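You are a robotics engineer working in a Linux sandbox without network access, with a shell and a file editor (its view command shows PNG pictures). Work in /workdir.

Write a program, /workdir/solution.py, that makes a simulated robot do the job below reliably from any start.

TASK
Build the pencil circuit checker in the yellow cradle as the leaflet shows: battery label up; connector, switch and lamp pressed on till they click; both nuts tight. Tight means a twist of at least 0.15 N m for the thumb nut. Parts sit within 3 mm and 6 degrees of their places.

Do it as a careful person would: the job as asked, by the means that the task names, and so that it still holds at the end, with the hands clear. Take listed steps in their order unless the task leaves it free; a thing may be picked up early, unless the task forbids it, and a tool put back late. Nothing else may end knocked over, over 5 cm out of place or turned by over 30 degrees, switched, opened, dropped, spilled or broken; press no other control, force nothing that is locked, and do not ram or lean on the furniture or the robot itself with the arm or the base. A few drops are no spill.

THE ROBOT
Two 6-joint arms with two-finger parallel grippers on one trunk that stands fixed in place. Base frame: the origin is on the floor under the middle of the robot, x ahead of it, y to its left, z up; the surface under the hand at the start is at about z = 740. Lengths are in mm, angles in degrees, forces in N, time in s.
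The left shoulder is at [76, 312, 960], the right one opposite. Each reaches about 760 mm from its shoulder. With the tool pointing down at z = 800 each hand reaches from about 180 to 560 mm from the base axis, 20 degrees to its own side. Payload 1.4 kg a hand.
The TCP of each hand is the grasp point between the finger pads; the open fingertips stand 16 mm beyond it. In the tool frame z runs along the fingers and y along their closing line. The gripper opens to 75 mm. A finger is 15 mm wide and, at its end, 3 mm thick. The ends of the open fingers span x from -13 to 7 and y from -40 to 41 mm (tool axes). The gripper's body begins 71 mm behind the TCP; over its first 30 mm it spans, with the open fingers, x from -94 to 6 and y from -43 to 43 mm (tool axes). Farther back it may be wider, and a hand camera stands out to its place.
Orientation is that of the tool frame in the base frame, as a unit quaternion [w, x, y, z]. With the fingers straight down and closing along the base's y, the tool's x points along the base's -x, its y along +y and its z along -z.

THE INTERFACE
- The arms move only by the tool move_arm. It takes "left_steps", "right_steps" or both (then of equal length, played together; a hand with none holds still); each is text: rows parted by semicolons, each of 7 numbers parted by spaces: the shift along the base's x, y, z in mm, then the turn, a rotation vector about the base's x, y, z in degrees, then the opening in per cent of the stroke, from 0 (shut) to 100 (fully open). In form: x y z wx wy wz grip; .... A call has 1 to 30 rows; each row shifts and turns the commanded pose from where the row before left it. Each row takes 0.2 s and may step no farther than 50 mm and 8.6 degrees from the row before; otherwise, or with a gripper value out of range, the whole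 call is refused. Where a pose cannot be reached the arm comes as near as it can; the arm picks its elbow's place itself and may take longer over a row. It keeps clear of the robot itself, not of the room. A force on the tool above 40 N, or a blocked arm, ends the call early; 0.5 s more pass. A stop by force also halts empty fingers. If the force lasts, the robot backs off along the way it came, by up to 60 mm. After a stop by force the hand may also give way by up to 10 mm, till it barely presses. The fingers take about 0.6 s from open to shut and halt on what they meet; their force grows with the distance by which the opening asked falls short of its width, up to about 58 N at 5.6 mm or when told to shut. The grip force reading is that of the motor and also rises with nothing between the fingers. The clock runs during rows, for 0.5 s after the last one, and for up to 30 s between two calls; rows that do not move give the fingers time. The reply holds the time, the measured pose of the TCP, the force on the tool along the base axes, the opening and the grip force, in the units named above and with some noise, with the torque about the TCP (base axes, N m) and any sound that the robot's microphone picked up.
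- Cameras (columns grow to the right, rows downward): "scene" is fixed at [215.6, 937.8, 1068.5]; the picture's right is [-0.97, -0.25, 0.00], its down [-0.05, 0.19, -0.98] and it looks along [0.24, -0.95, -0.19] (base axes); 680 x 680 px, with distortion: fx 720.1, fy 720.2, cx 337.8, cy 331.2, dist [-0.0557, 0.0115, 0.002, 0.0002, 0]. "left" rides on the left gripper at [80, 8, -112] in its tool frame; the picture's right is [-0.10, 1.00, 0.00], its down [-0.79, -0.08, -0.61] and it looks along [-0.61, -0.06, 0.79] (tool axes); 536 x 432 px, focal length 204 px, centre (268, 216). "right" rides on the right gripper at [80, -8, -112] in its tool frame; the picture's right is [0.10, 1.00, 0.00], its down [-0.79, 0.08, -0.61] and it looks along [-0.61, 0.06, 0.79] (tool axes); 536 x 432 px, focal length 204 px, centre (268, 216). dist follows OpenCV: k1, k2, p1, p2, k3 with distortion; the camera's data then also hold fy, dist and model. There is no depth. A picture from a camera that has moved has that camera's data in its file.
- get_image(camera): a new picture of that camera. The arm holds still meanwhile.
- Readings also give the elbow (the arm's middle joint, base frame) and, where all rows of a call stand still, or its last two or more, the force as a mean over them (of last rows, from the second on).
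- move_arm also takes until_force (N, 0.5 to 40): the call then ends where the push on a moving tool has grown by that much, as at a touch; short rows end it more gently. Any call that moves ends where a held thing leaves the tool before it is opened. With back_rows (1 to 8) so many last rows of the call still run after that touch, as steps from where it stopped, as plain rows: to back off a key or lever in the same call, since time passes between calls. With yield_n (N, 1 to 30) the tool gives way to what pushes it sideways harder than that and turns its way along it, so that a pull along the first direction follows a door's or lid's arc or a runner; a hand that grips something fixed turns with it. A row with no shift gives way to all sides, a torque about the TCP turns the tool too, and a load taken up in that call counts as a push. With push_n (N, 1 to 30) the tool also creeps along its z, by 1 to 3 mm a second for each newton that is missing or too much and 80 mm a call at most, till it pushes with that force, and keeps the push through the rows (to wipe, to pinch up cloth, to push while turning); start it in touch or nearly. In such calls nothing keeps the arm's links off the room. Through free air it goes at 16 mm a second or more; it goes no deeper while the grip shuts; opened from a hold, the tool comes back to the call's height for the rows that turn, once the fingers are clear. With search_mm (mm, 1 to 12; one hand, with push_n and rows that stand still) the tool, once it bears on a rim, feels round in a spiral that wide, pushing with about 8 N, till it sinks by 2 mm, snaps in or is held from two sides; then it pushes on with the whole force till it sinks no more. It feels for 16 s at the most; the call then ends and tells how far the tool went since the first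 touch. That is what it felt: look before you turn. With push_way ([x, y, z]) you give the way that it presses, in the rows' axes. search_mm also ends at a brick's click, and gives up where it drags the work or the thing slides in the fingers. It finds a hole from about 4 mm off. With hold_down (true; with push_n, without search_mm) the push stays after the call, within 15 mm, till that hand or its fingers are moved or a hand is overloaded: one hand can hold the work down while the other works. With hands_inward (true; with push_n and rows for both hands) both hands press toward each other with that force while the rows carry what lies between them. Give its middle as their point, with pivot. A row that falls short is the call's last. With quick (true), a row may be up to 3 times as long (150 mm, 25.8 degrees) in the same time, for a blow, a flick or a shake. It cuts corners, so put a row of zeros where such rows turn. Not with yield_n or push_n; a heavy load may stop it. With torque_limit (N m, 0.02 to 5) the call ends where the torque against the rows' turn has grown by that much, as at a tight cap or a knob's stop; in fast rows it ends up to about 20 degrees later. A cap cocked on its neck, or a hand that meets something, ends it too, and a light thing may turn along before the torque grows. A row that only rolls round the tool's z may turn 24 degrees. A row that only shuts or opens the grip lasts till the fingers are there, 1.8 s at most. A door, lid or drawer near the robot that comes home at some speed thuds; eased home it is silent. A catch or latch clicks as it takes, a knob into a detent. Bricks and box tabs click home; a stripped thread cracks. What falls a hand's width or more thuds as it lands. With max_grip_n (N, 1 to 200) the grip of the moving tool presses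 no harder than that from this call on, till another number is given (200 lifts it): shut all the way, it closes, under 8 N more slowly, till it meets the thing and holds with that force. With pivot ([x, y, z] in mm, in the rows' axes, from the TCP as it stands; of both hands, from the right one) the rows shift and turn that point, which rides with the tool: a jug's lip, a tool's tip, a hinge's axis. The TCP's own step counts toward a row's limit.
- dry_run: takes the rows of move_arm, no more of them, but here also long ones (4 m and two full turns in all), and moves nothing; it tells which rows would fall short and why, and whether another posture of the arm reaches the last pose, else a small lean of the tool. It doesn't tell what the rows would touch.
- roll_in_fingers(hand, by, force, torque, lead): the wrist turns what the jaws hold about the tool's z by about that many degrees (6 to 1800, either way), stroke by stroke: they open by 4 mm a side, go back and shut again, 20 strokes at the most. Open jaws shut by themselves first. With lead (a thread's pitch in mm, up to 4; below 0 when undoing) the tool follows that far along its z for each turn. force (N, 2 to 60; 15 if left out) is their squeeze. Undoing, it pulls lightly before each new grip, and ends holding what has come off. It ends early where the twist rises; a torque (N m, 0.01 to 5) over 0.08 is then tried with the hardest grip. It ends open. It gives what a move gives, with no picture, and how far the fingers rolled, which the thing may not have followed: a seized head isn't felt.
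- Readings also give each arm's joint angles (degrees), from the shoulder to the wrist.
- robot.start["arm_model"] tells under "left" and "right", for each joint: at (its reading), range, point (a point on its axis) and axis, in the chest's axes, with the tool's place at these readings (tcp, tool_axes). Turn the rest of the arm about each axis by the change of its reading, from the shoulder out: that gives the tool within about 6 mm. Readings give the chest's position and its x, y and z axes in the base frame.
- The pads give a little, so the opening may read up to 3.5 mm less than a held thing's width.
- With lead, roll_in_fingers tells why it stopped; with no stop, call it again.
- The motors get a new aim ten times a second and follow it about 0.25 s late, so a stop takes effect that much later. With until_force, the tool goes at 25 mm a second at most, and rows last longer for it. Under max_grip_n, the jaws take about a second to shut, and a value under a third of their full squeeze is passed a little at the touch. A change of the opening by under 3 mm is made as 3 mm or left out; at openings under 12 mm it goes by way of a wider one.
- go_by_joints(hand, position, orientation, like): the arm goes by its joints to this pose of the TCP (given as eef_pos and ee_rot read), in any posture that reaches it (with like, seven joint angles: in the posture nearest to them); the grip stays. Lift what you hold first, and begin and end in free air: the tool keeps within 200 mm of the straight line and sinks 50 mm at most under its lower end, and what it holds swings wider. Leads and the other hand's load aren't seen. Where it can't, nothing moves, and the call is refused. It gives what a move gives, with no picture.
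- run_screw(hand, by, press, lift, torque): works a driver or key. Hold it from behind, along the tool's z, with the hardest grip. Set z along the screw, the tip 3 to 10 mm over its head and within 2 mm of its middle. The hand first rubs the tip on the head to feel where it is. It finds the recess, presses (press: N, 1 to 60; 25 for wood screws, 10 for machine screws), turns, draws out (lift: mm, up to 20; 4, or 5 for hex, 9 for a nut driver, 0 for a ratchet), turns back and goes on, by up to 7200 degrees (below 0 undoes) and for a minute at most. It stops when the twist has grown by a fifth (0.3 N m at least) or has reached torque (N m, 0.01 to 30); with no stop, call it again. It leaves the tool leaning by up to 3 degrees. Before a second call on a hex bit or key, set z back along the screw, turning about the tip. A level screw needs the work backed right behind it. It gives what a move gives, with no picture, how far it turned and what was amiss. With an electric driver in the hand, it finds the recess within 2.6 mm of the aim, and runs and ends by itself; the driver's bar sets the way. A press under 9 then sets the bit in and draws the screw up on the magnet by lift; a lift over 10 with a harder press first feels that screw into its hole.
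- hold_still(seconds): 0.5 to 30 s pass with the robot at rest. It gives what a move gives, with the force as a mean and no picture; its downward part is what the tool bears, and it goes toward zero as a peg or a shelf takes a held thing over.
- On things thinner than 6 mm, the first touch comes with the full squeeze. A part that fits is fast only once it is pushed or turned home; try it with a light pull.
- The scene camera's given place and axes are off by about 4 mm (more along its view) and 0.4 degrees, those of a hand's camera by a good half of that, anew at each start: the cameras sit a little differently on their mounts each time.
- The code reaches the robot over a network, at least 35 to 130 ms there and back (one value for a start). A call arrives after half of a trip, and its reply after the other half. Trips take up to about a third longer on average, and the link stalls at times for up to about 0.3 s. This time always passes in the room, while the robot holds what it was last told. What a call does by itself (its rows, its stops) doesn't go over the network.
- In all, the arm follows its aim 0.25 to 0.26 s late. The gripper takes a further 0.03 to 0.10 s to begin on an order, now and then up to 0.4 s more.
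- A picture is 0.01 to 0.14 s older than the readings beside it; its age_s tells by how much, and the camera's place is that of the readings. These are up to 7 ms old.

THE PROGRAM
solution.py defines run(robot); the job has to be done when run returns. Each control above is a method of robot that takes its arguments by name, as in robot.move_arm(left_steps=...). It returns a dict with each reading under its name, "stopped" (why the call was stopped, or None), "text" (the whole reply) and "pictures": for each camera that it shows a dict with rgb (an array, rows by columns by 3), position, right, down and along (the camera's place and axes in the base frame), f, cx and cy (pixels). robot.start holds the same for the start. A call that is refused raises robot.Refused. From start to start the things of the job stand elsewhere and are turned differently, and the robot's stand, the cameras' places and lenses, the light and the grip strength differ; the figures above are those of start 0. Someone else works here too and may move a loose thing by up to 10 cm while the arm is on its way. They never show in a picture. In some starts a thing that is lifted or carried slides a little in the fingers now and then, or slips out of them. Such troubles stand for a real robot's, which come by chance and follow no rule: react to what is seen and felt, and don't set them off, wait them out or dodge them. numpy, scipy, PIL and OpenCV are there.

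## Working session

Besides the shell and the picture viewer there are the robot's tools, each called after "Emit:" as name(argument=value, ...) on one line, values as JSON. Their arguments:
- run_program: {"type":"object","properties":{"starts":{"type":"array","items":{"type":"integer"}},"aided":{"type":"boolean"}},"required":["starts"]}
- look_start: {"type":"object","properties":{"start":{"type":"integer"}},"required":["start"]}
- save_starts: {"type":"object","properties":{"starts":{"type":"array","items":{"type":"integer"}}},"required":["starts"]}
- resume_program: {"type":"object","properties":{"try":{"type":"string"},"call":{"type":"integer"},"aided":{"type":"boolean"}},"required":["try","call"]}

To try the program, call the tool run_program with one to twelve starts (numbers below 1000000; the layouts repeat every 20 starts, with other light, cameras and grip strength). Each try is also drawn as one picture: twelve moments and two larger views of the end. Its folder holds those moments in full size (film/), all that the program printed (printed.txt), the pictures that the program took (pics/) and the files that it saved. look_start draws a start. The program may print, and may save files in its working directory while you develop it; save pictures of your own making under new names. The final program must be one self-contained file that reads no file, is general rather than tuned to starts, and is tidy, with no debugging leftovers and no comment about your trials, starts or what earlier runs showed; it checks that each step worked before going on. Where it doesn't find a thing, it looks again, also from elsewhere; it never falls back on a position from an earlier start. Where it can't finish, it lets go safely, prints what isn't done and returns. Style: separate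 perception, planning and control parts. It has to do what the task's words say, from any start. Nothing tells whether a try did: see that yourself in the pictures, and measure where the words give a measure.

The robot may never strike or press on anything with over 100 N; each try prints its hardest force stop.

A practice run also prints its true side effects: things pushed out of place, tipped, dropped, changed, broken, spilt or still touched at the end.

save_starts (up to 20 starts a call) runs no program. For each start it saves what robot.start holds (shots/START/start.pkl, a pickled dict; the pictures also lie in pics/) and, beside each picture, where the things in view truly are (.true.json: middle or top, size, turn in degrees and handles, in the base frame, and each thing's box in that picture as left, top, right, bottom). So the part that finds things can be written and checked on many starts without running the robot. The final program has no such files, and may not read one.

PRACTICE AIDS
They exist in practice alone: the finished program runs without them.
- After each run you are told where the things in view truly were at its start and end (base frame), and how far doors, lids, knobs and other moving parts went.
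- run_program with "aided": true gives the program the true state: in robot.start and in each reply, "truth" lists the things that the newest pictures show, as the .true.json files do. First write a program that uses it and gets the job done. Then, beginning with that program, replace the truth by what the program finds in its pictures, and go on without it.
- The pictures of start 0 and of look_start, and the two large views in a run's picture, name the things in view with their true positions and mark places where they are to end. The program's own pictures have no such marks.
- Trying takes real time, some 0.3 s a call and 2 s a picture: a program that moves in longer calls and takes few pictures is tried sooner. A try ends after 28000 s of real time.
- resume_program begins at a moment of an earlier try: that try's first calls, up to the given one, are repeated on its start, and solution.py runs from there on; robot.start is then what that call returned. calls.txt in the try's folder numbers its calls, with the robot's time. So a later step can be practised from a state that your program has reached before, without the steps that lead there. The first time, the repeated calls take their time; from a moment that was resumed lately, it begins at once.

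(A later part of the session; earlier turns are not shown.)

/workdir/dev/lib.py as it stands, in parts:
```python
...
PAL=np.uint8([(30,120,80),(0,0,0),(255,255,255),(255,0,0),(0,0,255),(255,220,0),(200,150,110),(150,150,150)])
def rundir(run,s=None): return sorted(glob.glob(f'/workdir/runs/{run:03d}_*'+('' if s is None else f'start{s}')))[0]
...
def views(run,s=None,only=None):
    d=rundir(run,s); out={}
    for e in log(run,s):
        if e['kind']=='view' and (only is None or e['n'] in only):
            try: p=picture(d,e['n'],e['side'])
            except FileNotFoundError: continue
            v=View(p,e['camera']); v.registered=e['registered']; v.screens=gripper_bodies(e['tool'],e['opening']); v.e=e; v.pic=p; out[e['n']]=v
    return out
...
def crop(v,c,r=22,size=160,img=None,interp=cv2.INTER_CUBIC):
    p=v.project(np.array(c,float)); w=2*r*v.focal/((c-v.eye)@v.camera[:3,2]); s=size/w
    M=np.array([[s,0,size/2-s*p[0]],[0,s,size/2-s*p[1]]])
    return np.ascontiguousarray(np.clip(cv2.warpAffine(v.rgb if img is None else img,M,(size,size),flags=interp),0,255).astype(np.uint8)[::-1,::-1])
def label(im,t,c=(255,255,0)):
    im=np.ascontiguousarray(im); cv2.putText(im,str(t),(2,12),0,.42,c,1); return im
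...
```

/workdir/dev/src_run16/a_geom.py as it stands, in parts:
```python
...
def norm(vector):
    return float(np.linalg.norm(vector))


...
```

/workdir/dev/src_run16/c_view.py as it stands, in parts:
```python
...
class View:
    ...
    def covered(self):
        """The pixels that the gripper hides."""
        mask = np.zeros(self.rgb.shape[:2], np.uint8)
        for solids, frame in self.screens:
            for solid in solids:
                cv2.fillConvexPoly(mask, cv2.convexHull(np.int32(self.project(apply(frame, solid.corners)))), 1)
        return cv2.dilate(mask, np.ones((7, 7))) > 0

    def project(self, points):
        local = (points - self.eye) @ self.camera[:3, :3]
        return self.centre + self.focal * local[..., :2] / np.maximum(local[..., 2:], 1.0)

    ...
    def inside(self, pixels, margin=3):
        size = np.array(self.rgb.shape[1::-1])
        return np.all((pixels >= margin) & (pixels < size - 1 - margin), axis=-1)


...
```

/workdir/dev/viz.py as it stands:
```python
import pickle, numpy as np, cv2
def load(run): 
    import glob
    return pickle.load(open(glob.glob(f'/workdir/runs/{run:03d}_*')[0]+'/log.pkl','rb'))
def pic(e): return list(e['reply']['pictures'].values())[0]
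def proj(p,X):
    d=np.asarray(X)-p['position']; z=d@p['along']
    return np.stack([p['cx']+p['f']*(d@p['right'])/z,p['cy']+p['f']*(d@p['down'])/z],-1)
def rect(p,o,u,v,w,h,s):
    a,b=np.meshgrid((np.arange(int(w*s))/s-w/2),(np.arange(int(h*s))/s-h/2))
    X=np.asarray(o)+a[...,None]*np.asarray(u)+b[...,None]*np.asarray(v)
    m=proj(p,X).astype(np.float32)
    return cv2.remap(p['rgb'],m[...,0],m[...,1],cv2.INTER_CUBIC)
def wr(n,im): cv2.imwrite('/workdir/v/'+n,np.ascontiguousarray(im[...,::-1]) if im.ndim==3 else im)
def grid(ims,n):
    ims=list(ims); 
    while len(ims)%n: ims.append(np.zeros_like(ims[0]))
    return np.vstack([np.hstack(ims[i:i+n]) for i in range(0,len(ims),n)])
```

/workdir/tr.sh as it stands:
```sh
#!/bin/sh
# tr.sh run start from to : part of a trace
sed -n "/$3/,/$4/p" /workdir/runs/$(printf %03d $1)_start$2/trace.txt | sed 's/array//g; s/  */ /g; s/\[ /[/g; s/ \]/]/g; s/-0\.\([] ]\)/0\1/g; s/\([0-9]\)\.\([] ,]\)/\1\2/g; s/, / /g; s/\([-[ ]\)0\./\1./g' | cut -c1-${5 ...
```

Emit:
run_program(starts=[120,121,123,124,125,126,127,128,131,132,133,134], aided=true)

```text
start 120: the program ran to its end; ended at 1841 s after 1080 calls; force stops 0; side effects: none; picture: runs/018_start120/film.png
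truly, at the start (base frame, mm): kit battery middle [574.0, 310.0, 761.0], turned -90.0 degrees; probe pencil middle [523.0, 230.0, 769.0], turned 0.0 degrees; probe pencil middle [523.0, 180.0, 769.0], turned 0.0 degrees; clamp bar middle [608.0, 148.0, 756.0], turned -160.0 degrees; clamp bar middle [571.0, -27.0, 756.0], turned 120.0 degrees; battery connector middle [475.0, 310.0, 759.0], turned -90.0 degrees; thumb nut middle [379.0, -13.0, 759.0], turned -135.0 degrees; thumb nut middle [390.0, -134.0, 759.0], turned 63.0 degrees; plug-in switch middle [441.0, -254.0, 765.0], turned 122.0 degrees; plug-in lamp middle [572.0, -270.0, 767.0], turned -27.0 degrees; checker cradle middle [503.0, 55.0, 773.0], turned -90.0 degrees; green work board middle [525.0, 55.0, 755.0], turned -90.0 degrees
truly, at the end (base frame, mm): kit battery middle [524.0, 55.0, 766.0], turned -91.0 degrees; probe pencil middle [558.0, 78.0, 771.0], turned 178.0 degrees; probe pencil middle [556.0, 32.0, 771.0], turned 177.0 degrees; clamp bar middle [575.0, 55.0, 779.0], turned -89.0 degrees; clamp bar middle [482.0, 56.0, 779.0], turned 87.0 degrees; battery connector middle [553.0, 54.0, 766.0], turned -91.0 degrees; thumb nut middle [575.0, 54.0, 790.0], turned -154.0 degrees; thumb nut middle [482.0, 55.0, 790.0], turned 32.0 degrees; plug-in switch middle [438.0, 71.0, 772.0], turned 89.0 degrees; plug-in lamp middle [437.0, 41.0, 775.0], turned 89.0 degrees; grey school sock middle [412.0, 614.0, 748.0], its own corners (two of the hem, then the upper outer ends) [[447.0, 756.0, 749.0], [346.0, 620.0, 749.0], [422.0, 462.0, 750.0], [471.0, 490.0, 751.0]], the middle of its top edge [416.0, 642.0, 745.0], 100% lying open; sock tray middle [450.0, 613.0, 746.0], turned -90.0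 degrees; grey school sock middle [496.0, 614.0, 748.0], its own corners (two of the hem, then the upper outer ends) [[531.0, 756.0, 749.0], [430.0, 620.0, 749.0], [506.0, 462.0, 750.0], [555.0, 490.0, 751.0]], the middle of its top edge [500.0, 642.0, 745.0], 100% lying open
battery: no battery is to be found
battery: it keeps catching on the way down
battery: no battery is to be found
battery: no battery is to be found
The circuit checker is built.

start 121: the program ran to its end; ended at 919 s after 654 calls; force stops 0; side effects: none; picture: runs/018_start121/film.png
truly, at the start (base frame, mm): kit battery middle [474.0, 210.0, 761.0], turned -90.0 degrees; probe pencil middle [423.0, 130.0, 769.0], turned -6.0 degrees; probe pencil middle [423.0, 80.0, 769.0], turned -6.0 degrees; clamp bar middle [552.0, -90.0, 756.0], turned 104.0 degrees; clamp bar middle [506.0, 115.0, 756.0], turned -170.0 degrees; battery connector middle [375.0, 210.0, 759.0], turned -90.0 degrees; thumb nut middle [557.0, 19.0, 759.0], turned 63.0 degrees; thumb nut middle [360.0, -210.0, 759.0], turned 90.0 degrees; plug-in switch middle [526.0, -267.0, 765.0], turned 137.0 degrees; plug-in lamp middle [348.0, -358.0, 767.0], turned 167.0 degrees; checker cradle middle [404.0, -45.0, 773.0], turned -90.0 degrees; green work board middle [425.0, -45.0, 755.0], turned -90.0 degrees; grey school sock middle [312.0, 514.0, 748.0], its own corners (two of the hem, then the upper outer ends) [[347.0, 656.0, 749.0], [246.0, 520.0, 749.0], [322.0, 362.0, 750.0], [371.0, 390.0, 751.0]], the middle of its top edge [316.0, 542.0, 745.0], 100% lying open; grey school sock middle [396.0, 514.0, 748.0], its own corners (two of the hem, then the upper outer ends) [[431.0, 656.0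, 749.0], [330.0, 520.0, 749.0], [406.0, 362.0, 750.0], [455.0, 390.0, 751.0]], the middle of its top edge [400.0, 542.0, 745.0], 100% lying open; sock tray middle [350.0, 513.0, 746.0], turned -90.0 degrees; pink wiping cloth middle [576.0, 459.0, 766.0], its own corners [[610.0, 371.0, 753.0], [599.0, 441.0, 745.0], [541.0, 581.0, 786.0], [614.0, 399.0, 777.0]], 24% lying open
truly, at the end (base frame, mm): kit battery middle [423.0, -45.0, 766.0], turned -91.0 degrees; probe pencil middle [456.0, -22.0, 771.0], turned 178.0 degrees; probe pencil middle [455.0, -68.0, 771.0], turned 177.0 degrees; clamp bar middle [475.0, -46.0, 779.0], turned 89.0 degrees; clamp bar middle [381.0, -44.0, 779.0], turned 89.0 degrees; battery connector middle [453.0, -45.0, 766.0], turned -91.0 degrees; thumb nut middle [381.0, -45.0, 790.0], turned 50.0 degrees; thumb nut middle [475.0, -46.0, 790.0], turned -105.0 degrees; plug-in switch middle [337.0, -30.0, 772.0], turned -90.0 degrees; plug-in lamp middle [337.0, -60.0, 775.0], turned -90.0 degrees; grey school sock middle [312.0, 514.0, 748.0], its own corners (two of the hem, then the upper outer ends) [[347.0, 656.0, 749.0], [246.0, 520.0, 749.0], [322.0, 362.0, 750.0], [371.0, 390.0, 751.0]], the middle of its top edge [316.0, 542.0, 745.0], 100% lying open; sock tray middle [350.0, 513.0, 746.0], turned -90.0 degrees; grey school sock middle [396.0, 514.0, 748.0], its own corners (two of the hem, then the upper outer ends) [[431.0, 656.0, 749.0], [330.0, 520.0, 749.0], [406.0, 362.0, 750.0], [455.0, 390.0, 751.0]], the middle of its top edge [400.0, 542.0, 745.0], 100% lying open; pink wiping cloth middle [576.0, 459.0, 766.0], its own corners [[610.0, 371.0, 753.0], [599.0, 441.0, 745.0], [541.0, 581.0, 786.0], [614.0, 399.0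, 777.0]], 24% lying open; washing tray middle [595.0, 513.0, 757.0], turned -90.0 degrees; checker cradle middle [404.0, -45.0, 773.0], turned -90.0 degrees
The circuit checker is built.

start 123: the program ran to its end; ended at 1193 s after 753 calls; force stops 0; side effects: none; picture: runs/018_start123/film.png
truly, at the start (base frame, mm): kit battery middle [524.0, 160.0, 761.0], turned -90.0 degrees; probe pencil middle [473.0, 80.0, 769.0], turned -1.0 degrees; probe pencil middle [473.0, 30.0, 769.0], turned -1.0 degrees; clamp bar middle [523.0, -2.0, 756.0], turned -49.0 degrees; clamp bar middle [456.0, -187.0, 756.0], turned -93.0 degrees; battery connector middle [425.0, 160.0, 759.0], turned -90.0 degrees; thumb nut middle [369.0, -181.0, 759.0], turned -32.0 degrees; thumb nut middle [339.0, -275.0, 759.0], turned 166.0 degrees; plug-in switch middle [645.0, -353.0, 750.0], turned -94.0 degrees; plug-in lamp middle [479.0, -361.0, 767.0], turned 141.0 degrees; grey school sock middle [362.0, 464.0, 748.0], its own corners (two of the hem, then the upper outer ends) [[397.0, 605.0, 749.0], [296.0, 470.0, 749.0], [372.0, 312.0, 750.0], [421.0, 340.0, 751.0]], the middle of its top edge [367.0, 492.0, 745.0], 100% lying open; sock tray middle [400.0, 463.0, 746.0], turned -90.0 degrees; grey school sock middle [446.0, 464.0, 748.0], its own corners (two of the hem, then the upper outer ends) [[481.0, 605.0, 749.0], [380.0, 470.0, 749.0], [456.0, 312.0, 750.0], [505.0, 340.0, 751.0]], the middle of its top edge [451.0, 492.0, 745.0], 100% lying open; checker cradle middle [454.0, -95.0, 773.0], turned -90.0 degrees; green work board middle [475.0, -95.0, 755.0], turned -90.0 degrees; pink wiping cloth middle [626.0, 408.0, 766.0], its own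 corners [[661.0, 320.0, 753.0], [649.0, 391.0, 745.0], [591.0, 531.0, 786.0], [664.0, 349.0, 777.0]], 24% lying open
truly, at the end (base frame, mm): kit battery middle [473.0, -95.0, 766.0], turned -89.0 degrees; probe pencil middle [507.0, -72.0, 771.0], turned 177.0 degrees; probe pencil middle [507.0, -118.0, 771.0], turned 174.0 degrees; clamp bar middle [525.0, -95.0, 779.0], turned -90.0 degrees; clamp bar middle [431.0, -95.0, 779.0], turned -90.0 degrees; battery connector middle [503.0, -95.0, 766.0], turned -89.0 degrees; thumb nut middle [525.0, -95.0, 790.0], turned -91.0 degrees; thumb nut middle [431.0, -95.0, 790.0], turned -176.0 degrees; plug-in switch middle [387.0, -81.0, 773.0], turned -90.0 degrees; plug-in lamp middle [387.0, -111.0, 775.0], turned -89.0 degrees; grey school sock middle [362.0, 464.0, 748.0], its own corners (two of the hem, then the upper outer ends) [[397.0, 605.0, 749.0], [296.0, 470.0, 749.0], [372.0, 312.0, 750.0], [421.0, 340.0, 751.0]], the middle of its top edge [367.0, 492.0, 745.0], 100% lying open; sock tray middle [400.0, 463.0, 746.0], turned -90.0 degrees; grey school sock middle [446.0, 464.0, 748.0], its own corners (two of the hem, then the upper outer ends) [[481.0, 605.0, 749.0], [380.0, 470.0, 749.0], [456.0, 312.0, 750.0], [505.0, 340.0, 751.0]], the middle of its top edge [451.0, 492.0, 745.0], 100% lying open; pink wiping cloth middle [626.0, 408.0, 766.0], its own corners [[661.0, 320.0, 753.0], [649.0, 391.0, 745.0], [591.0, 531.0, 786.0], [664.0, 349.0, 777.0]], 24% lying open; washing tray middle [645.0, 463.0, 757.0], turned -90.0 degrees; checker cradle middle [453.0, -95.0, 773.0], turned -90.0 degrees
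near thumb nut: stopped in row 15 (right hand): the held thing left the tool; the commanded pose is now the measured one
The circuit checker is built.

start 124: the program ran to its end; ended at 962 s after 627 calls; force stops 0; side effects: none; picture: runs/018_start124/film.png
truly, at the start (base frame, mm): kit battery middle [474.0, 160.0, 761.0], turned -90.0 degrees; probe pencil middle [423.0, 80.0, 769.0], turned 0.0 degrees; probe pencil middle [423.0, 30.0, 769.0], turned 0.0 degrees; clamp bar middle [556.0, -96.0, 756.0], turned -67.0 degrees; clamp bar middle [414.0, -227.0, 756.0], turned -68.0 degrees; battery connector middle [375.0, 160.0, 759.0], turned -90.0 degrees; thumb nut middle [360.0, -200.0, 759.0], turned 90.0 degrees; thumb nut middle [339.0, -259.0, 759.0], turned -23.0 degrees; plug-in switch middle [396.0, -395.0, 765.0], turned -13.0 degrees; plug-in lamp middle [301.0, -316.0, 767.0], turned 76.0 degrees; checker cradle middle [403.0, -95.0, 773.0], turned -90.0 degrees; green work board middle [425.0, -95.0, 755.0], turned -90.0 degrees
truly, at the end (base frame, mm): kit battery middle [423.0, -95.0, 766.0], turned -90.0 degrees; probe pencil middle [456.0, -72.0, 771.0], turned 171.0 degrees; probe pencil middle [455.0, -118.0, 771.0], turned 171.0 degrees; clamp bar middle [381.0, -94.0, 779.0], turned -91.0 degrees; clamp bar middle [475.0, -95.0, 779.0], turned -91.0 degrees; battery connector middle [453.0, -95.0, 766.0], turned -90.0 degrees; thumb nut middle [475.0, -96.0, 790.0], turned 25.0 degrees; thumb nut middle [381.0, -95.0, 790.0], turned -74.0 degrees; plug-in switch middle [337.0, -80.0, 772.0], turned 89.0 degrees; plug-in lamp middle [337.0, -110.0, 774.0], turned 89.0 degrees; washing tray middle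 [595.0, 463.0, 757.0], turned -90.0 degrees; checker cradle middle [404.0, -95.0, 773.0], turned -91.0 degrees; green work board middle [425.0, -95.0, 755.0], turned -90.0 degrees
The circuit checker is built.

start 125: the program ran to its end; ended at 738 s after 492 calls; force stops 0; side effects: none; picture: runs/018_start125/film.png
truly, at the start (base frame, mm): kit battery middle [424.0, 260.0, 761.0], turned -90.0 degrees; probe pencil middle [373.0, 180.0, 769.0], turned 0.0 degrees; probe pencil middle [373.0, 130.0, 769.0], turned 0.0 degrees; clamp bar middle [446.0, -95.0, 756.0], turned -102.0 degrees; clamp bar middle [451.0, 148.0, 756.0], turned 179.0 degrees; battery connector middle [325.0, 260.0, 759.0], turned -90.0 degrees; thumb nut middle [279.0, -108.0, 759.0], turned 6.0 degrees; thumb nut middle [310.0, -160.0, 759.0], turned 90.0 degrees; plug-in switch middle [288.0, -283.0, 765.0], turned -1.0 degrees; plug-in lamp middle [490.0, -293.0, 767.0], turned -32.0 degrees; checker cradle middle [353.0, 5.0, 773.0], turned -90.0 degrees; green work board middle [375.0, 5.0, 755.0], turned -90.0 degrees; circuit checker leaflet middle [681.0, -16.0, 873.0], turned -95.0 degrees
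truly, at the end (base frame, mm): kit battery middle [373.0, 5.0, 766.0], turned -90.0 degrees; probe pencil middle [405.0, -18.0, 771.0], turned 177.0 degrees; probe pencil middle [406.0, 28.0, 771.0], turned 177.0 degrees; clamp bar middle [331.0, 6.0, 779.0], turned -91.0 degrees; clamp bar middle [425.0, 5.0, 779.0], turned 89.0 degrees; battery connector middle [403.0, 5.0, 766.0], turned -90.0 degrees; thumb nut middle [425.0, 5.0, 790.0], turned 160.0 degrees; thumb nut middle [331.0, 5.0, 790.0], turned -85.0 degrees; plug-in switch middle [287.0, 21.0, 772.0], turned 90.0 degrees; plug-in lamp middle [287.0, -9.0, 775.0], turned 90.0 degrees; grey school sock middle [262.0, 564.0, 748.0], its own corners (two of the hem, then the upper outer ends) [[297.0, 706.0, 749.0], [196.0, 570.0, 749.0], [272.0, 412.0, 750.0], [321.0, 440.0, 751.0]], the middle of its top edge [266.0, 592.0, 745.0], 100% lying open; grey school sock middle [346.0, 564.0, 748.0], its own corners (two of the hem, then the upper outer ends) [[381.0, 706.0, 749.0], [280.0, 570.0, 749.0], [356.0, 412.0, 750.0], [405.0, 440.0, 751.0]], the middle of its top edge [350.0, 592.0, 745.0], 100% lying open; sock tray middle [300.0, 563.0, 746.0], turned -90.0 degrees; pink wiping cloth middle [526.0, 509.0, 766.0], its own corners [[560.0, 421.0, 753.0], [549.0, 491.0, 745.0], [491.0, 631.0, 786.0], [564.0, 449.0, 777.0]], 24% lying open; washing tray middle [545.0, 563.0, 757.0], turned -90.0 degrees; shirt tub middle [590.0, -605.0, 775.0], turned 0.0 degrees
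The circuit checker is built.

start 126: the program ran to its end; ended at 976 s after 614 calls; force stops 0; side effects: none; picture: runs/018_start126/film.png
truly, at the start (base frame, mm): kit battery middle [474.0, 260.0, 761.0], turned -90.0 degrees; probe pencil middle [423.0, 180.0, 769.0], turned -2.0 degrees; probe pencil middle [423.0, 130.0, 769.0], turned -2.0 degrees; clamp bar middle [558.0, 45.0, 756.0], turned -77.0 degrees; clamp bar middle [514.0, -69.0, 756.0], turned -26.0 degrees; battery connector middle [375.0, 260.0, 759.0], turned -90.0 degrees; thumb nut middle [281.0, 36.0, 759.0], turned 85.0 degrees; thumb nut middle [280.0, -171.0, 759.0], turned -114.0 degrees; plug-in switch middle [454.0, -320.0, 765.0], turned 93.0 degrees; plug-in lamp middle [521.0, -244.0, 767.0], turned -42.0 degrees; checker cradle middle [403.0, 5.0, 773.0], turned -90.0 degrees; green work board middle [425.0, 5.0, 755.0], turned -90.0 degrees
truly, at the end (base frame, mm): kit battery middle [423.0, 5.0, 766.0], turned -90.0 degrees; probe pencil middle [455.0, -18.0, 771.0], turned 177.0 degrees; probe pencil middle [456.0, 28.0, 771.0], turned 178.0 degrees; clamp bar middle [381.0, 5.0, 779.0], turned -91.0 degrees; clamp bar middle [474.0, 6.0, 779.0], turned -91.0 degrees; battery connector middle [452.0, 5.0, 766.0], turned -90.0 degrees; thumb nut middle [381.0, 5.0, 790.0], turned -126.0 degrees; thumb nut middle [475.0, 5.0, 790.0], turned 51.0 degrees; plug-in switch middle [337.0, 20.0, 772.0], turned -90.0 degrees; plug-in lamp middle [337.0, -10.0, 775.0], turned 90.0 degrees; grey school sock middle [312.0, 564.0, 748.0], its own corners (two of the hem, then the upper outer ends) [[347.0, 705.0, 749.0], [246.0, 570.0, 749.0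], [322.0, 412.0, 750.0], [371.0, 440.0, 751.0]], the middle of its top edge [317.0, 592.0, 745.0], 100% lying open; sock tray middle [350.0, 563.0, 746.0], turned -90.0 degrees; grey school sock middle [396.0, 564.0, 748.0], its own corners (two of the hem, then the upper outer ends) [[431.0, 705.0, 749.0], [330.0, 570.0, 749.0], [406.0, 412.0, 750.0], [455.0, 440.0, 751.0]], the middle of its top edge [401.0, 592.0, 745.0], 100% lying open; washing tray middle [595.0, 563.0, 757.0], turned -90.0 degrees
The circuit checker is built.

start 127: the program ran to its end; ended at 1281 s after 852 calls; force stops 0; side effects: none; picture: runs/018_start127/film.png
truly, at the start (base frame, mm): kit battery middle [474.0, 210.0, 761.0], turned -90.0 degrees; probe pencil middle [423.0, 130.0, 769.0], turned -2.0 degrees; probe pencil middle [423.0, 80.0, 769.0], turned -2.0 degrees; clamp bar middle [529.0, 82.0, 756.0], turned -173.0 degrees; clamp bar middle [380.0, -163.0, 756.0], turned -48.0 degrees; battery connector middle [375.0, 210.0, 759.0], turned -90.0 degrees; thumb nut middle [555.0, -65.0, 759.0], turned 61.0 degrees; thumb nut middle [392.0, -223.0, 759.0], turned 175.0 degrees; plug-in switch middle [355.0, -322.0, 765.0], turned 156.0 degrees; plug-in lamp middle [448.0, -347.0, 767.0], turned -78.0 degrees; checker cradle middle [404.0, -45.0, 773.0], turned -90.0 degrees; grey school sock middle [312.0, 514.0, 748.0], its own corners (two of the hem, then the upper outer ends) [[347.0, 656.0, 749.0], [246.0, 520.0, 749.0], [322.0, 362.0, 750.0], [371.0, 390.0, 751.0]], the middle of its top edge [316.0, 542.0, 745.0], 100% lying open; green work board middle [425.0, -45.0, 755.0], turned -90.0 degrees; sock tray middle [350.0, 513.0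, 746.0], turned -90.0 degrees; grey school sock middle [396.0, 514.0, 748.0], its own corners (two of the hem, then the upper outer ends) [[431.0, 656.0, 749.0], [330.0, 520.0, 749.0], [406.0, 362.0, 750.0], [455.0, 390.0, 751.0]], the middle of its top edge [400.0, 542.0, 745.0], 100% lying open; pink wiping cloth middle [576.0, 459.0, 766.0], its own corners [[610.0, 371.0, 753.0], [599.0, 441.0, 745.0], [541.0, 581.0, 786.0], [614.0, 399.0, 777.0]], 24% lying open
truly, at the end (base frame, mm): kit battery middle [423.0, -45.0, 766.0], turned -90.0 degrees; probe pencil middle [456.0, -22.0, 771.0], turned 177.0 degrees; probe pencil middle [457.0, -68.0, 771.0], turned 176.0 degrees; clamp bar middle [381.0, -45.0, 779.0], turned 90.0 degrees; clamp bar middle [475.0, -45.0, 779.0], turned -91.0 degrees; battery connector middle [453.0, -45.0, 766.0], turned -90.0 degrees; thumb nut middle [381.0, -45.0, 790.0], turned -122.0 degrees; thumb nut middle [475.0, -45.0, 790.0], turned -174.0 degrees; plug-in switch middle [337.0, -30.0, 772.0], turned -90.0 degrees; plug-in lamp middle [337.0, -60.0, 775.0], turned 90.0 degrees; grey school sock middle [312.0, 514.0, 748.0], its own corners (two of the hem, then the upper outer ends) [[347.0, 656.0, 749.0], [246.0, 520.0, 749.0], [322.0, 362.0, 750.0], [371.0, 390.0, 751.0]], the middle of its top edge [316.0, 542.0, 745.0], 100% lying open; sock tray middle [350.0, 513.0, 746.0], turned -90.0 degrees; grey school sock middle [396.0, 514.0, 748.0], its own corners (two of the hem, then the upper outer ends) [[431.0, 656.0, 749.0], [330.0, 520.0, 749.0], [406.0, 362.0, 750.0], [455.0, 390.0, 751.0]], the middle of its top edge [400.0, 542.0, 745.0], 100% lying open; washing tray middle [595.0, 513.0, 757.0], turned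 -90.0 degrees
switch: no switch is to be found
The circuit checker is built.

start 128: the program ran to its end; ended at 1120 s after 788 calls; force stops 0; side effects: none; picture: runs/018_start128/film.png
truly, at the start (base frame, mm): kit battery middle [424.0, 210.0, 761.0], turned -90.0 degrees; probe pencil middle [373.0, 130.0, 769.0], turned -1.0 degrees; probe pencil middle [373.0, 80.0, 769.0], turned -1.0 degrees; clamp bar middle [407.0, 125.0, 756.0], turned 98.0 degrees; clamp bar middle [479.0, 8.0, 756.0], turned -116.0 degrees; battery connector middle [325.0, 210.0, 759.0], turned -90.0 degrees; thumb nut middle [442.0, -158.0, 759.0], turned 114.0 degrees; thumb nut middle [267.0, -230.0, 759.0], turned 137.0 degrees; plug-in switch middle [291.0, -336.0, 765.0], turned 80.0 degrees; plug-in lamp middle [513.0, -309.0, 767.0], turned -60.0 degrees; checker cradle middle [354.0, -45.0, 773.0], turned -90.0 degrees; green work board middle [375.0, -45.0, 755.0], turned -90.0 degrees; circuit checker leaflet middle [656.0, -87.0, 873.0], turned -87.0 degrees
truly, at the end (base frame, mm): kit battery middle [374.0, -45.0, 766.0], turned -90.0 degrees; probe pencil middle [406.0, -68.0, 771.0], turned 171.0 degrees; probe pencil middle [406.0, -22.0, 771.0], turned 173.0 degrees; clamp bar middle [426.0, -45.0, 779.0], turned 90.0 degrees; clamp bar middle [331.0, -45.0, 779.0], turned 89.0 degrees; battery connector middle [403.0, -46.0, 766.0], turned -90.0 degrees; thumb nut middle [426.0, -45.0, 790.0], turned -83.0 degrees; thumb nut middle [332.0, -45.0, 790.0], turned 171.0 degrees; plug-in switch middle [288.0, -30.0, 772.0], turned 90.0 degrees; plug-in lamp middle [288.0, -60.0, 775.0], turned -90.0 degrees; grey school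 sock middle [262.0, 514.0, 748.0], its own corners (two of the hem, then the upper outer ends) [[297.0, 656.0, 749.0], [196.0, 520.0, 749.0], [272.0, 362.0, 750.0], [321.0, 390.0, 751.0]], the middle of its top edge [266.0, 542.0, 745.0], 100% lying open; sock tray middle [300.0, 513.0, 746.0], turned -90.0 degrees; grey school sock middle [346.0, 514.0, 748.0], its own corners (two of the hem, then the upper outer ends) [[381.0, 656.0, 749.0], [280.0, 520.0, 749.0], [356.0, 362.0, 750.0], [405.0, 390.0, 751.0]], the middle of its top edge [350.0, 542.0, 745.0], 100% lying open; washing tray middle [545.0, 513.0, 757.0], turned -90.0 degrees; checker cradle middle [354.0, -45.0, 773.0], turned -90.0 degrees
far clamp bar: the clamp bar is not where it was
lamp: it does not click home
The circuit checker is built.

start 131: the program ran to its end; ended at 952 s after 678 calls; force stops 0; side effects: none; picture: runs/018_start131/film.png
truly, at the start (base frame, mm): kit battery middle [474.0, 210.0, 761.0], turned -90.0 degrees; probe pencil middle [423.0, 130.0, 769.0], turned -5.0 degrees; probe pencil middle [423.0, 80.0, 769.0], turned -5.0 degrees; clamp bar middle [511.0, -158.0, 756.0], turned -148.0 degrees; clamp bar middle [505.0, 98.0, 756.0], turned 96.0 degrees; battery connector middle [375.0, 210.0, 759.0], turned -90.0 degrees; thumb nut middle [533.0, 17.0, 759.0], turned -127.0 degrees; thumb nut middle [317.0, -199.0, 759.0], turned -123.0 degrees; plug-in switch middle [459.0, -304.0, 765.0], turned -112.0 degrees; plug-in lamp middle [538.0, -338.0, 767.0], turned 75.0 degrees; grey school sock middle [312.0, 514.0, 748.0], its own corners (two of the hem, then the upper outer ends) [[347.0, 656.0, 749.0], [246.0, 520.0, 749.0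], [322.0, 362.0, 750.0], [371.0, 390.0, 751.0]], the middle of its top edge [316.0, 542.0, 745.0], 100% lying open; checker cradle middle [404.0, -45.0, 773.0], turned -90.0 degrees; sock tray middle [350.0, 513.0, 746.0], turned -90.0 degrees; grey school sock middle [396.0, 514.0, 748.0], its own corners (two of the hem, then the upper outer ends) [[431.0, 656.0, 749.0], [330.0, 520.0, 749.0], [406.0, 362.0, 750.0], [455.0, 390.0, 751.0]], the middle of its top edge [400.0, 542.0, 745.0], 100% lying open; green work board middle [425.0, -45.0, 755.0], turned -90.0 degrees; pink wiping cloth middle [576.0, 459.0, 766.0], its own corners [[610.0, 371.0, 753.0], [599.0, 441.0, 745.0], [541.0, 581.0, 786.0], [614.0, 399.0, 777.0]], 24% lying open
truly, at the end (base frame, mm): kit battery middle [423.0, -45.0, 766.0], turned -90.0 degrees; probe pencil middle [455.0, -22.0, 771.0], turned -177.0 degrees; probe pencil middle [455.0, -68.0, 771.0], turned -175.0 degrees; clamp bar middle [475.0, -45.0, 779.0], turned 89.0 degrees; clamp bar middle [381.0, -44.0, 779.0], turned 89.0 degrees; battery connector middle [452.0, -45.0, 766.0], turned -90.0 degrees; thumb nut middle [475.0, -46.0, 790.0], turned 179.0 degrees; thumb nut middle [381.0, -45.0, 790.0], turned -113.0 degrees; plug-in switch middle [337.0, -30.0, 772.0], turned -90.0 degrees; plug-in lamp middle [337.0, -60.0, 775.0], turned -90.0 degrees; grey school sock middle [312.0, 514.0, 748.0], its own corners (two of the hem, then the upper outer ends) [[347.0, 656.0, 749.0], [246.0, 520.0, 749.0], [322.0, 362.0, 750.0], [371.0, 390.0, 751.0]], the middle of its top edge [316.0, 542.0, 745.0], 100% lying open; sock tray middle [350.0, 513.0, 746.0], turned -90.0 degrees; grey school sock middle [396.0, 514.0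, 748.0], its own corners (two of the hem, then the upper outer ends) [[431.0, 656.0, 749.0], [330.0, 520.0, 749.0], [406.0, 362.0, 750.0], [455.0, 390.0, 751.0]], the middle of its top edge [400.0, 542.0, 745.0], 100% lying open; pink wiping cloth middle [576.0, 459.0, 766.0], its own corners [[610.0, 371.0, 753.0], [599.0, 441.0, 745.0], [541.0, 581.0, 786.0], [614.0, 399.0, 777.0]], 24% lying open; washing tray middle [595.0, 513.0, 757.0], turned -90.0 degrees
The circuit checker is built.

start 132: the program ran to its end; ended at 1523 s after 978 calls; force stops 0; side effects: none; picture: runs/018_start132/film.png
truly, at the start (base frame, mm): kit battery middle [374.0, 310.0, 761.0], turned -90.0 degrees; probe pencil middle [323.0, 230.0, 769.0], turned 0.0 degrees; probe pencil middle [323.0, 180.0, 769.0], turned 0.0 degrees; clamp bar middle [371.0, 131.0, 756.0], turned 16.0 degrees; clamp bar middle [426.0, 60.0, 756.0], turned -95.0 degrees; battery connector middle [275.0, 310.0, 759.0], turned -90.0 degrees; thumb nut middle [219.0, -81.0, 759.0], turned 22.0 degrees; thumb nut middle [344.0, -106.0, 759.0], turned -15.0 degrees; plug-in switch middle [428.0, -210.0, 765.0], turned 131.0 degrees; plug-in lamp middle [471.0, -188.0, 767.0], turned -150.0 degrees; checker cradle middle [303.0, 55.0, 773.0], turned -90.0 degrees; green work board middle [325.0, 55.0, 755.0], turned -90.0 degrees; circuit checker leaflet middle [636.0, 21.0, 873.0], turned -94.0 degrees; pink wiping cloth middle [476.0, 559.0, 766.0], its own corners [[510.0, 471.0, 753.0], [499.0, 541.0, 745.0], [441.0, 681.0, 786.0], [514.0, 499.0, 777.0]], 24% lying open; grey school sock middle [296.0, 614.0, 748.0], its own corners (two of the hem, then the upper outer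 ends) [[331.0, 756.0, 749.0], [230.0, 620.0, 749.0], [306.0, 462.0, 750.0], [355.0, 490.0, 751.0]], the middle of its top edge [300.0, 642.0, 745.0], 100% lying open
truly, at the end (base frame, mm): kit battery middle [324.0, 56.0, 766.0], turned -90.0 degrees; probe pencil middle [356.0, 33.0, 771.0], turned -166.0 degrees; probe pencil middle [356.0, 79.0, 771.0], turned -168.0 degrees; clamp bar middle [375.0, 55.0, 779.0], turned 90.0 degrees; clamp bar middle [282.0, 56.0, 779.0], turned -91.0 degrees; battery connector middle [353.0, 56.0, 766.0], turned -90.0 degrees; thumb nut middle [376.0, 56.0, 790.0], turned 96.0 degrees; thumb nut middle [282.0, 56.0, 790.0], turned -45.0 degrees; plug-in switch middle [238.0, 71.0, 772.0], turned -90.0 degrees; plug-in lamp middle [515.0, -178.0, 750.0], turned -117.0 degrees; grey school sock middle [296.0, 614.0, 748.0], its own corners (two of the hem, then the upper outer ends) [[331.0, 756.0, 749.0], [230.0, 620.0, 749.0], [306.0, 462.0, 750.0], [355.0, 490.0, 751.0]], the middle of its top edge [300.0, 642.0, 745.0], 100% lying open; sock tray middle [250.0, 613.0, 746.0], turned -90.0 degrees; shirt tub middle [540.0, -555.0, 775.0], turned 0.0 degrees; orange t-shirt middle [559.0, -541.0, 779.0], its own corners (two of the hem, then the upper outer ends) [[619.0, -517.0, 745.0], [568.0, -564.0, 745.0], [451.0, -530.0, 745.0], [535.0, -502.0, 745.0]], the middle of its top edge [543.0, -519.0, 820.0], 17% lying open; washing tray middle [495.0, 613.0, 757.0], turned -90.0 degrees; checker cradle middle [304.0, 56.0, 773.0], turned -90.0 degrees
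lamp: it does not click home
lamp: no lamp is to be found
lamp: no lamp is to be found
lamp: no lamp is to be found
lamp: no lamp is to be found
lamp: no lamp is to be found
Stopped: the lamp could not be fitted.  Not done: lamp

start 133: the program ran to its end; ended at 747 s after 498 calls; force stops 0; side effects: none; picture: runs/018_start133/film.png
truly, at the start (base frame, mm): kit battery middle [374.0, 310.0, 761.0], turned -90.0 degrees; probe pencil middle [323.0, 230.0, 769.0], turned 0.0 degrees; probe pencil middle [323.0, 180.0, 769.0], turned 0.0 degrees; clamp bar middle [464.0, -59.0, 756.0], turned -88.0 degrees; clamp bar middle [419.0, 209.0, 756.0], turned -164.0 degrees; battery connector middle [275.0, 310.0, 759.0], turned -90.0 degrees; thumb nut middle [312.0, -74.0, 759.0], turned 168.0 degrees; thumb nut middle [221.0, -126.0, 759.0], turned -2.0 degrees; plug-in switch middle [216.0, -169.0, 765.0], turned -179.0 degrees; plug-in lamp middle [236.0, -265.0, 767.0], turned 57.0 degrees; checker cradle middle [303.0, 55.0, 773.0], turned -90.0 degrees; green work board middle [325.0, 55.0, 755.0], turned -90.0 degrees; circuit checker leaflet middle [616.0, 5.0, 873.0], turned -92.0 degrees; pink wiping cloth middle [476.0, 558.0, 766.0], its own corners [[511.0, 470.0, 753.0], [499.0, 541.0, 745.0], [441.0, 681.0, 786.0], [514.0, 499.0, 777.0]], 24% lying open; grey school sock middle [296.0, 614.0, 748.0], its own corners (two of the hem, then the upper outer ends) [[331.0, 755.0, 749.0], [230.0, 620.0, 749.0], [306.0, 462.0, 750.0], [355.0, 490.0, 751.0]], the middle of its top edge [301.0, 642.0, 745.0], 100% lying open; grey school sock middle [212.0, 614.0, 748.0], its own corners (two of the hem, then the upper outer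 ends) [[247.0, 755.0, 749.0], [146.0, 620.0, 749.0], [222.0, 462.0, 750.0], [271.0, 490.0, 751.0]], the middle of its top edge [217.0, 642.0, 745.0], 100% lying open
truly, at the end (base frame, mm): kit battery middle [323.0, 55.0, 766.0], turned -90.0 degrees; probe pencil middle [355.0, 79.0, 771.0], turned 177.0 degrees; probe pencil middle [355.0, 32.0, 771.0], turned 177.0 degrees; clamp bar middle [280.0, 55.0, 779.0], turned -90.0 degrees; clamp bar middle [375.0, 56.0, 779.0], turned -90.0 degrees; battery connector middle [352.0, 55.0, 766.0], turned -90.0 degrees; thumb nut middle [281.0, 55.0, 790.0], turned 164.0 degrees; thumb nut middle [375.0, 56.0, 790.0], turned 139.0 degrees; plug-in switch middle [236.0, 69.0, 772.0], turned -90.0 degrees; plug-in lamp middle [237.0, 39.0, 775.0], turned 91.0 degrees; grey school sock middle [296.0, 614.0, 748.0], its own corners (two of the hem, then the upper outer ends) [[331.0, 755.0, 749.0], [230.0, 620.0, 749.0], [306.0, 462.0, 750.0], [355.0, 490.0, 751.0]], the middle of its top edge [301.0, 642.0, 745.0], 100% lying open; grey school sock middle [212.0, 614.0, 748.0], its own corners (two of the hem, then the upper outer ends) [[247.0, 755.0, 749.0], [146.0, 620.0, 749.0], [222.0, 462.0, 750.0], [271.0, 490.0, 751.0]], the middle of its top edge [217.0, 642.0, 745.0], 100% lying open; sock tray middle [250.0, 613.0, 746.0], turned -90.0 degrees; washing tray middle [495.0, 613.0, 757.0], turned -90.0 degrees; shirt tub middle [540.0, -555.0, 775.0], turned 0.0 degrees; orange t-shirt middle [559.0, -541.0, 779.0], its own corners (two of the hem, then the upper outer ends) [[619.0, -517.0, 745.0], [568.0, -564.0, 745.0], [451.0, -531.0, 745.0], [534.0, -502.0, 745.0]], the middle of its top edge [543.0, -519.0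, 820.0], 17% lying open
far thumb nut: right hand out of reach, approached as far as the arm can
The circuit checker is built.

start 134: the program ran to its end; ended at 1233 s after 843 calls; force stops 1, the hardest at 40 N; side effects: none; picture: runs/018_start134/film.png
truly, at the start (base frame, mm): kit battery middle [524.0, 260.0, 761.0], turned -90.0 degrees; probe pencil middle [473.0, 180.0, 769.0], turned -1.0 degrees; probe pencil middle [473.0, 130.0, 769.0], turned -1.0 degrees; clamp bar middle [568.0, 53.0, 756.0], turned -82.0 degrees; clamp bar middle [356.0, -93.0, 756.0], turned -34.0 degrees; battery connector middle [425.0, 260.0, 759.0], turned -90.0 degrees; thumb nut middle [343.0, -16.0, 759.0], turned -168.0 degrees; thumb nut middle [360.0, -147.0, 759.0], turned 58.0 degrees; plug-in switch middle [377.0, -279.0, 765.0], turned -178.0 degrees; plug-in lamp middle [496.0, -304.0, 767.0], turned 18.0 degrees; grey school sock middle [362.0, 564.0, 748.0], its own corners (two of the hem, then the upper outer ends) [[397.0, 706.0, 749.0], [296.0, 570.0, 749.0], [372.0, 412.0, 750.0], [421.0, 440.0, 751.0]], the middle of its top edge [366.0, 592.0, 745.0], 100% lying open; sock tray middle [400.0, 563.0, 746.0], turned -90.0 degrees; checker cradle middle [453.0, 5.0, 773.0], turned -90.0 degrees; grey school sock middle [446.0, 564.0, 748.0], its own corners (two of the hem, then the upper outer ends) [[481.0, 706.0, 749.0], [380.0, 570.0, 749.0], [456.0, 412.0, 750.0], [505.0, 440.0, 751.0]], the middle of its top edge [450.0, 592.0, 745.0], 100% lying open; green work board middle [475.0, 5.0, 755.0], turned -90.0 degrees; pink wiping cloth middle [626.0, 509.0, 766.0], its own corners [[660.0, 421.0, 753.0], [649.0,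 491.0, 745.0], [591.0, 631.0, 786.0], [664.0, 450.0, 777.0]], 24% lying open
truly, at the end (base frame, mm): kit battery middle [474.0, 5.0, 766.0], turned -91.0 degrees; probe pencil middle [508.0, 27.0, 771.0], turned 163.0 degrees; probe pencil middle [506.0, -19.0, 771.0], turned 169.0 degrees; clamp bar middle [526.0, 5.0, 779.0], turned 92.0 degrees; clamp bar middle [432.0, 5.0, 779.0], turned -91.0 degrees; battery connector middle [503.0, 4.0, 766.0], turned -91.0 degrees; thumb nut middle [526.0, 4.0, 790.0], turned 133.0 degrees; thumb nut middle [432.0, 5.0, 790.0], turned 48.0 degrees; plug-in switch middle [388.0, 21.0, 772.0], turned -90.0 degrees; plug-in lamp middle [387.0, -10.0, 775.0], turned 90.0 degrees; grey school sock middle [362.0, 564.0, 748.0], its own corners (two of the hem, then the upper outer ends) [[397.0, 706.0, 749.0], [296.0, 570.0, 749.0], [372.0, 412.0, 750.0], [421.0, 440.0, 751.0]], the middle of its top edge [366.0, 592.0, 745.0], 100% lying open; sock tray middle [400.0, 563.0, 746.0], turned -90.0 degrees; grey school sock middle [446.0, 564.0, 748.0], its own corners (two of the hem, then the upper outer ends) [[481.0, 706.0, 749.0], [380.0, 570.0, 749.0], [456.0, 412.0, 750.0], [505.0, 440.0, 751.0]], the middle of its top edge [450.0, 592.0, 745.0], 100% lying open; pink wiping cloth middle [626.0, 509.0, 766.0], its own corners [[660.0, 421.0, 753.0], [649.0, 491.0, 745.0], [591.0, 631.0, 786.0], [664.0, 450.0, 777.0]], 24% lying open
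far clamp bar: stopped in row 4 (right hand): the force on the tool passed its limit at 40 N (the readings are from after the stop); the commanded pose is now the measured one
The circuit checker is built.
```

```bash
cd /workdir; rm -rf dev/src_run18; cp -r src dev/src_run18; ./tr.sh 18 120 "bearings" "STEP connector" 150 | grep "found batt\|found sw\|found conn\|STEP\|^batt\|CAUGHT\|FITTED\|recheck\|NOT\|plan" | head -60; echo;  ./tr.sh 18 127 "bearings" "STEP lamp" 150 | grep "found sw\|STEP sw\|^sw\|found conn"
```

```text
 found battery 1.44 [48.02 255.19 8.7] [0 0 1] -0
 found switch 1.25 [-84.04 -308.55 14] [0 0 1] 122
 found connector 1.21 [-49.83 255.33 7] [0 0 1] -0
 found battery 1.09 [-223.38 -100.96 .9] [0 -1 0] 90
STEP battery
STEP battery
 found battery 1.41 [47.88 255.09 8.7] [0 0 1] -0
 found battery 1.32 [47.97 254.94 8.7] [0 0 1] 0
 found battery 1.04 [47.47 250.9 8.7] [0 0 1] -3
 found battery 1.03 [-227.71 -253.47 -3.25] [0 0 -1] 89
 found battery 1.38 [47.79 255.03 8.7] [0 0 1] -0
 found battery 1.38 [47.88 255 8.7] [0 0 1] -0
 found battery .88 [-227.71 112.05 -3.25] [0 0 -1] -90
 found battery .57 [-223.52 10.13 .9] [0 1 0] -90
 found battery .43 [-227.67 70.39 -3.25] [0 0 -1] -90
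 found battery 1.24 [47.7 254.62 8.7] [0 0 1] 7
battery: no battery is to be found
STEP battery
 found battery 1.28 [48.06 255.09 8.16] [-.01 0 1] 0
 found battery 1.05 [43.22 255.09 8.7] [0 0 1] 0
STEP battery
 plan battery True 22.5 ('left' 'open 39/26' ([-3.68 0  13.72]) 'pick z,x' ([.26 0  -.97]) ([-.97 -.01 -.26]) 'put' ([-2.6 0  13.7]) ([0 0 1]) ([.26 0
 recheck [-.23 .11 .48] .40 .74 5118
 recheck [-.16 -.12 -.14] .42 .73 5562
 recheck [-.26 -.13 -.01] .41 .71 6038
 recheck [-.01 -.02 -.14] .42 .72 6123
 recheck [-.18 .01 .07] .40 .63 5949
 CAUGHT at 12.1
 CAUGHT at 13.3
 CAUGHT at 16.0
 CAUGHT at 13.1
 CAUGHT at 15.9
 CAUGHT at 15.7
 CAUGHT at 15.6
 CAUGHT at 15.1
 CAUGHT at 15.8
battery: it keeps catching on the way down
 CAUGHT at 11.6
 CAUGHT at 11.7
 CAUGHT at 11.7
STEP battery
 found battery 1.40 [55.13 252.56 8.7] [0 0 1] -2
STEP battery
 found battery 1.41 [55.12 252.54 8.7] [0 0 1] -2
 found battery 1.35 [55.2 252.48 8.7] [0 0 1] -2
 found battery 1.13 [54.49 248.54 8.7] [0 0 1] -8
 found battery .98 [-227.3 -253.48 -3.25] [0 0 -1] 90
 found battery 1.40 [55.1 252.56 8.7] [0 0 1] -2
 found battery 1.36 [55.21 252.69 8.7] [0 0 1] -2
 found battery .55 [260.96 -30.09 4.25] [-.01 -.94 -.34] 139
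 found battery 1.34 [56.37 254.6 7.49] [.01 .02 1] -3
battery: no battery is to be found
STEP battery
 found battery 1.42 [55.1 252.53 8.7] [0 0 1] -2
STEP battery
 found battery 1.40 [55.13 252.57 8.7] [0 0 1] -2
 found battery 1.29 [55.17 252.43 8.7] [0 0 1] -2
 found battery 1.09 [54.49 248.61 8.7] [0 0 1] -7
 found battery .90 [-226.99 -254.24 -3.25] [0 0 -1] 89
 found battery 1.42 [55.13 252.54 8.7] [0 0 1] -2

 found connector 1.34 [-49.96 255.19 7] [0 0 1] -1
 found switch 1.25 [-70.06 -276.61 14] [0 0 1] 155
 found connector .95 [-218.79 -161.76 -4.95] [0 0 -1] -0
 found connector 1.42 [-49.85 255.09 7] [0 0 1] -0
 found connector .59 [265.46 -91.73 1.4] [.2 .97 -.11] 31
STEP switch
STEP switch
 found switch 1.28 [-69.97 -276.8 14] [0 0 1] 156
 found switch 1.41 [-69.95 -276.77 14] [0 0 1] 155
 found switch .81 [244.22 -85.16 -2.15] [-1 0 0] 18
 found switch 1.32 [-70.03 -276.88 14] [0 0 1] 156
 found switch 1.17 [-70.1 -276.32 14] [0 0 1] 154
 found switch 1.33 [-69.56 -274.5 14] [0 0 1] 58
 found switch .64 [250.23 -98.51 2] [0 0 1] 37
switch: no switch is to be found
STEP switch
 found switch 1.28 [-69.96 -276.78 14] [0 0 1] 156
 found switch 1.31 [-70.21 -276.96 14] [0 0 1] 155
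STEP switch
```

```bash
cd /workdir && cat > dev/see.py <<'EOF'
# see.py run start x y z r n0 n1 [count]: crops (picture and classes) about a place
exec(open('/workdir/dev/lib.py').read())
def see(run,s,c,r,n0,n1,k=3,size=200):
    vs=[v for v in views(run,s,only=range(n0,n1)).values() if v.inside(v.project(np.array(c,float)),20) and not v.covered[tuple(v.project(np.array(c,float)).astype(int)[::-1])]]
    vs=sorted(vs,key=lambda v:norm(v.eye-c))[:k]; ims=[]
    for v in vs: ims+=[label(crop(v,c,r,size),v.e['n']),crop(v,c,r,size,PAL[v.colours],cv2.INTER_NEAREST)]
    return ims
EOF
cat > /tmp/t.py <<'EOF'
exec(open('dev/see.py').read())
import re
def first(run,s,t): return int(open(rundir(run,s)+'/trace.txt').read().split(t)[1].split('#')[1].split()[0])
n=first(18,127,'STEP switch'); m=first(18,132,'lamp: it does not')
wr('a.png',grid(see(18,120,(48,255,9),40,0,50)+see(18,127,(-70,-277,14),25,n,n+12)+see(18,132,(190,-233,-4),30,m,m+200),6))
EOF
python3 /tmp/t.py
```

```text
(no output)
```

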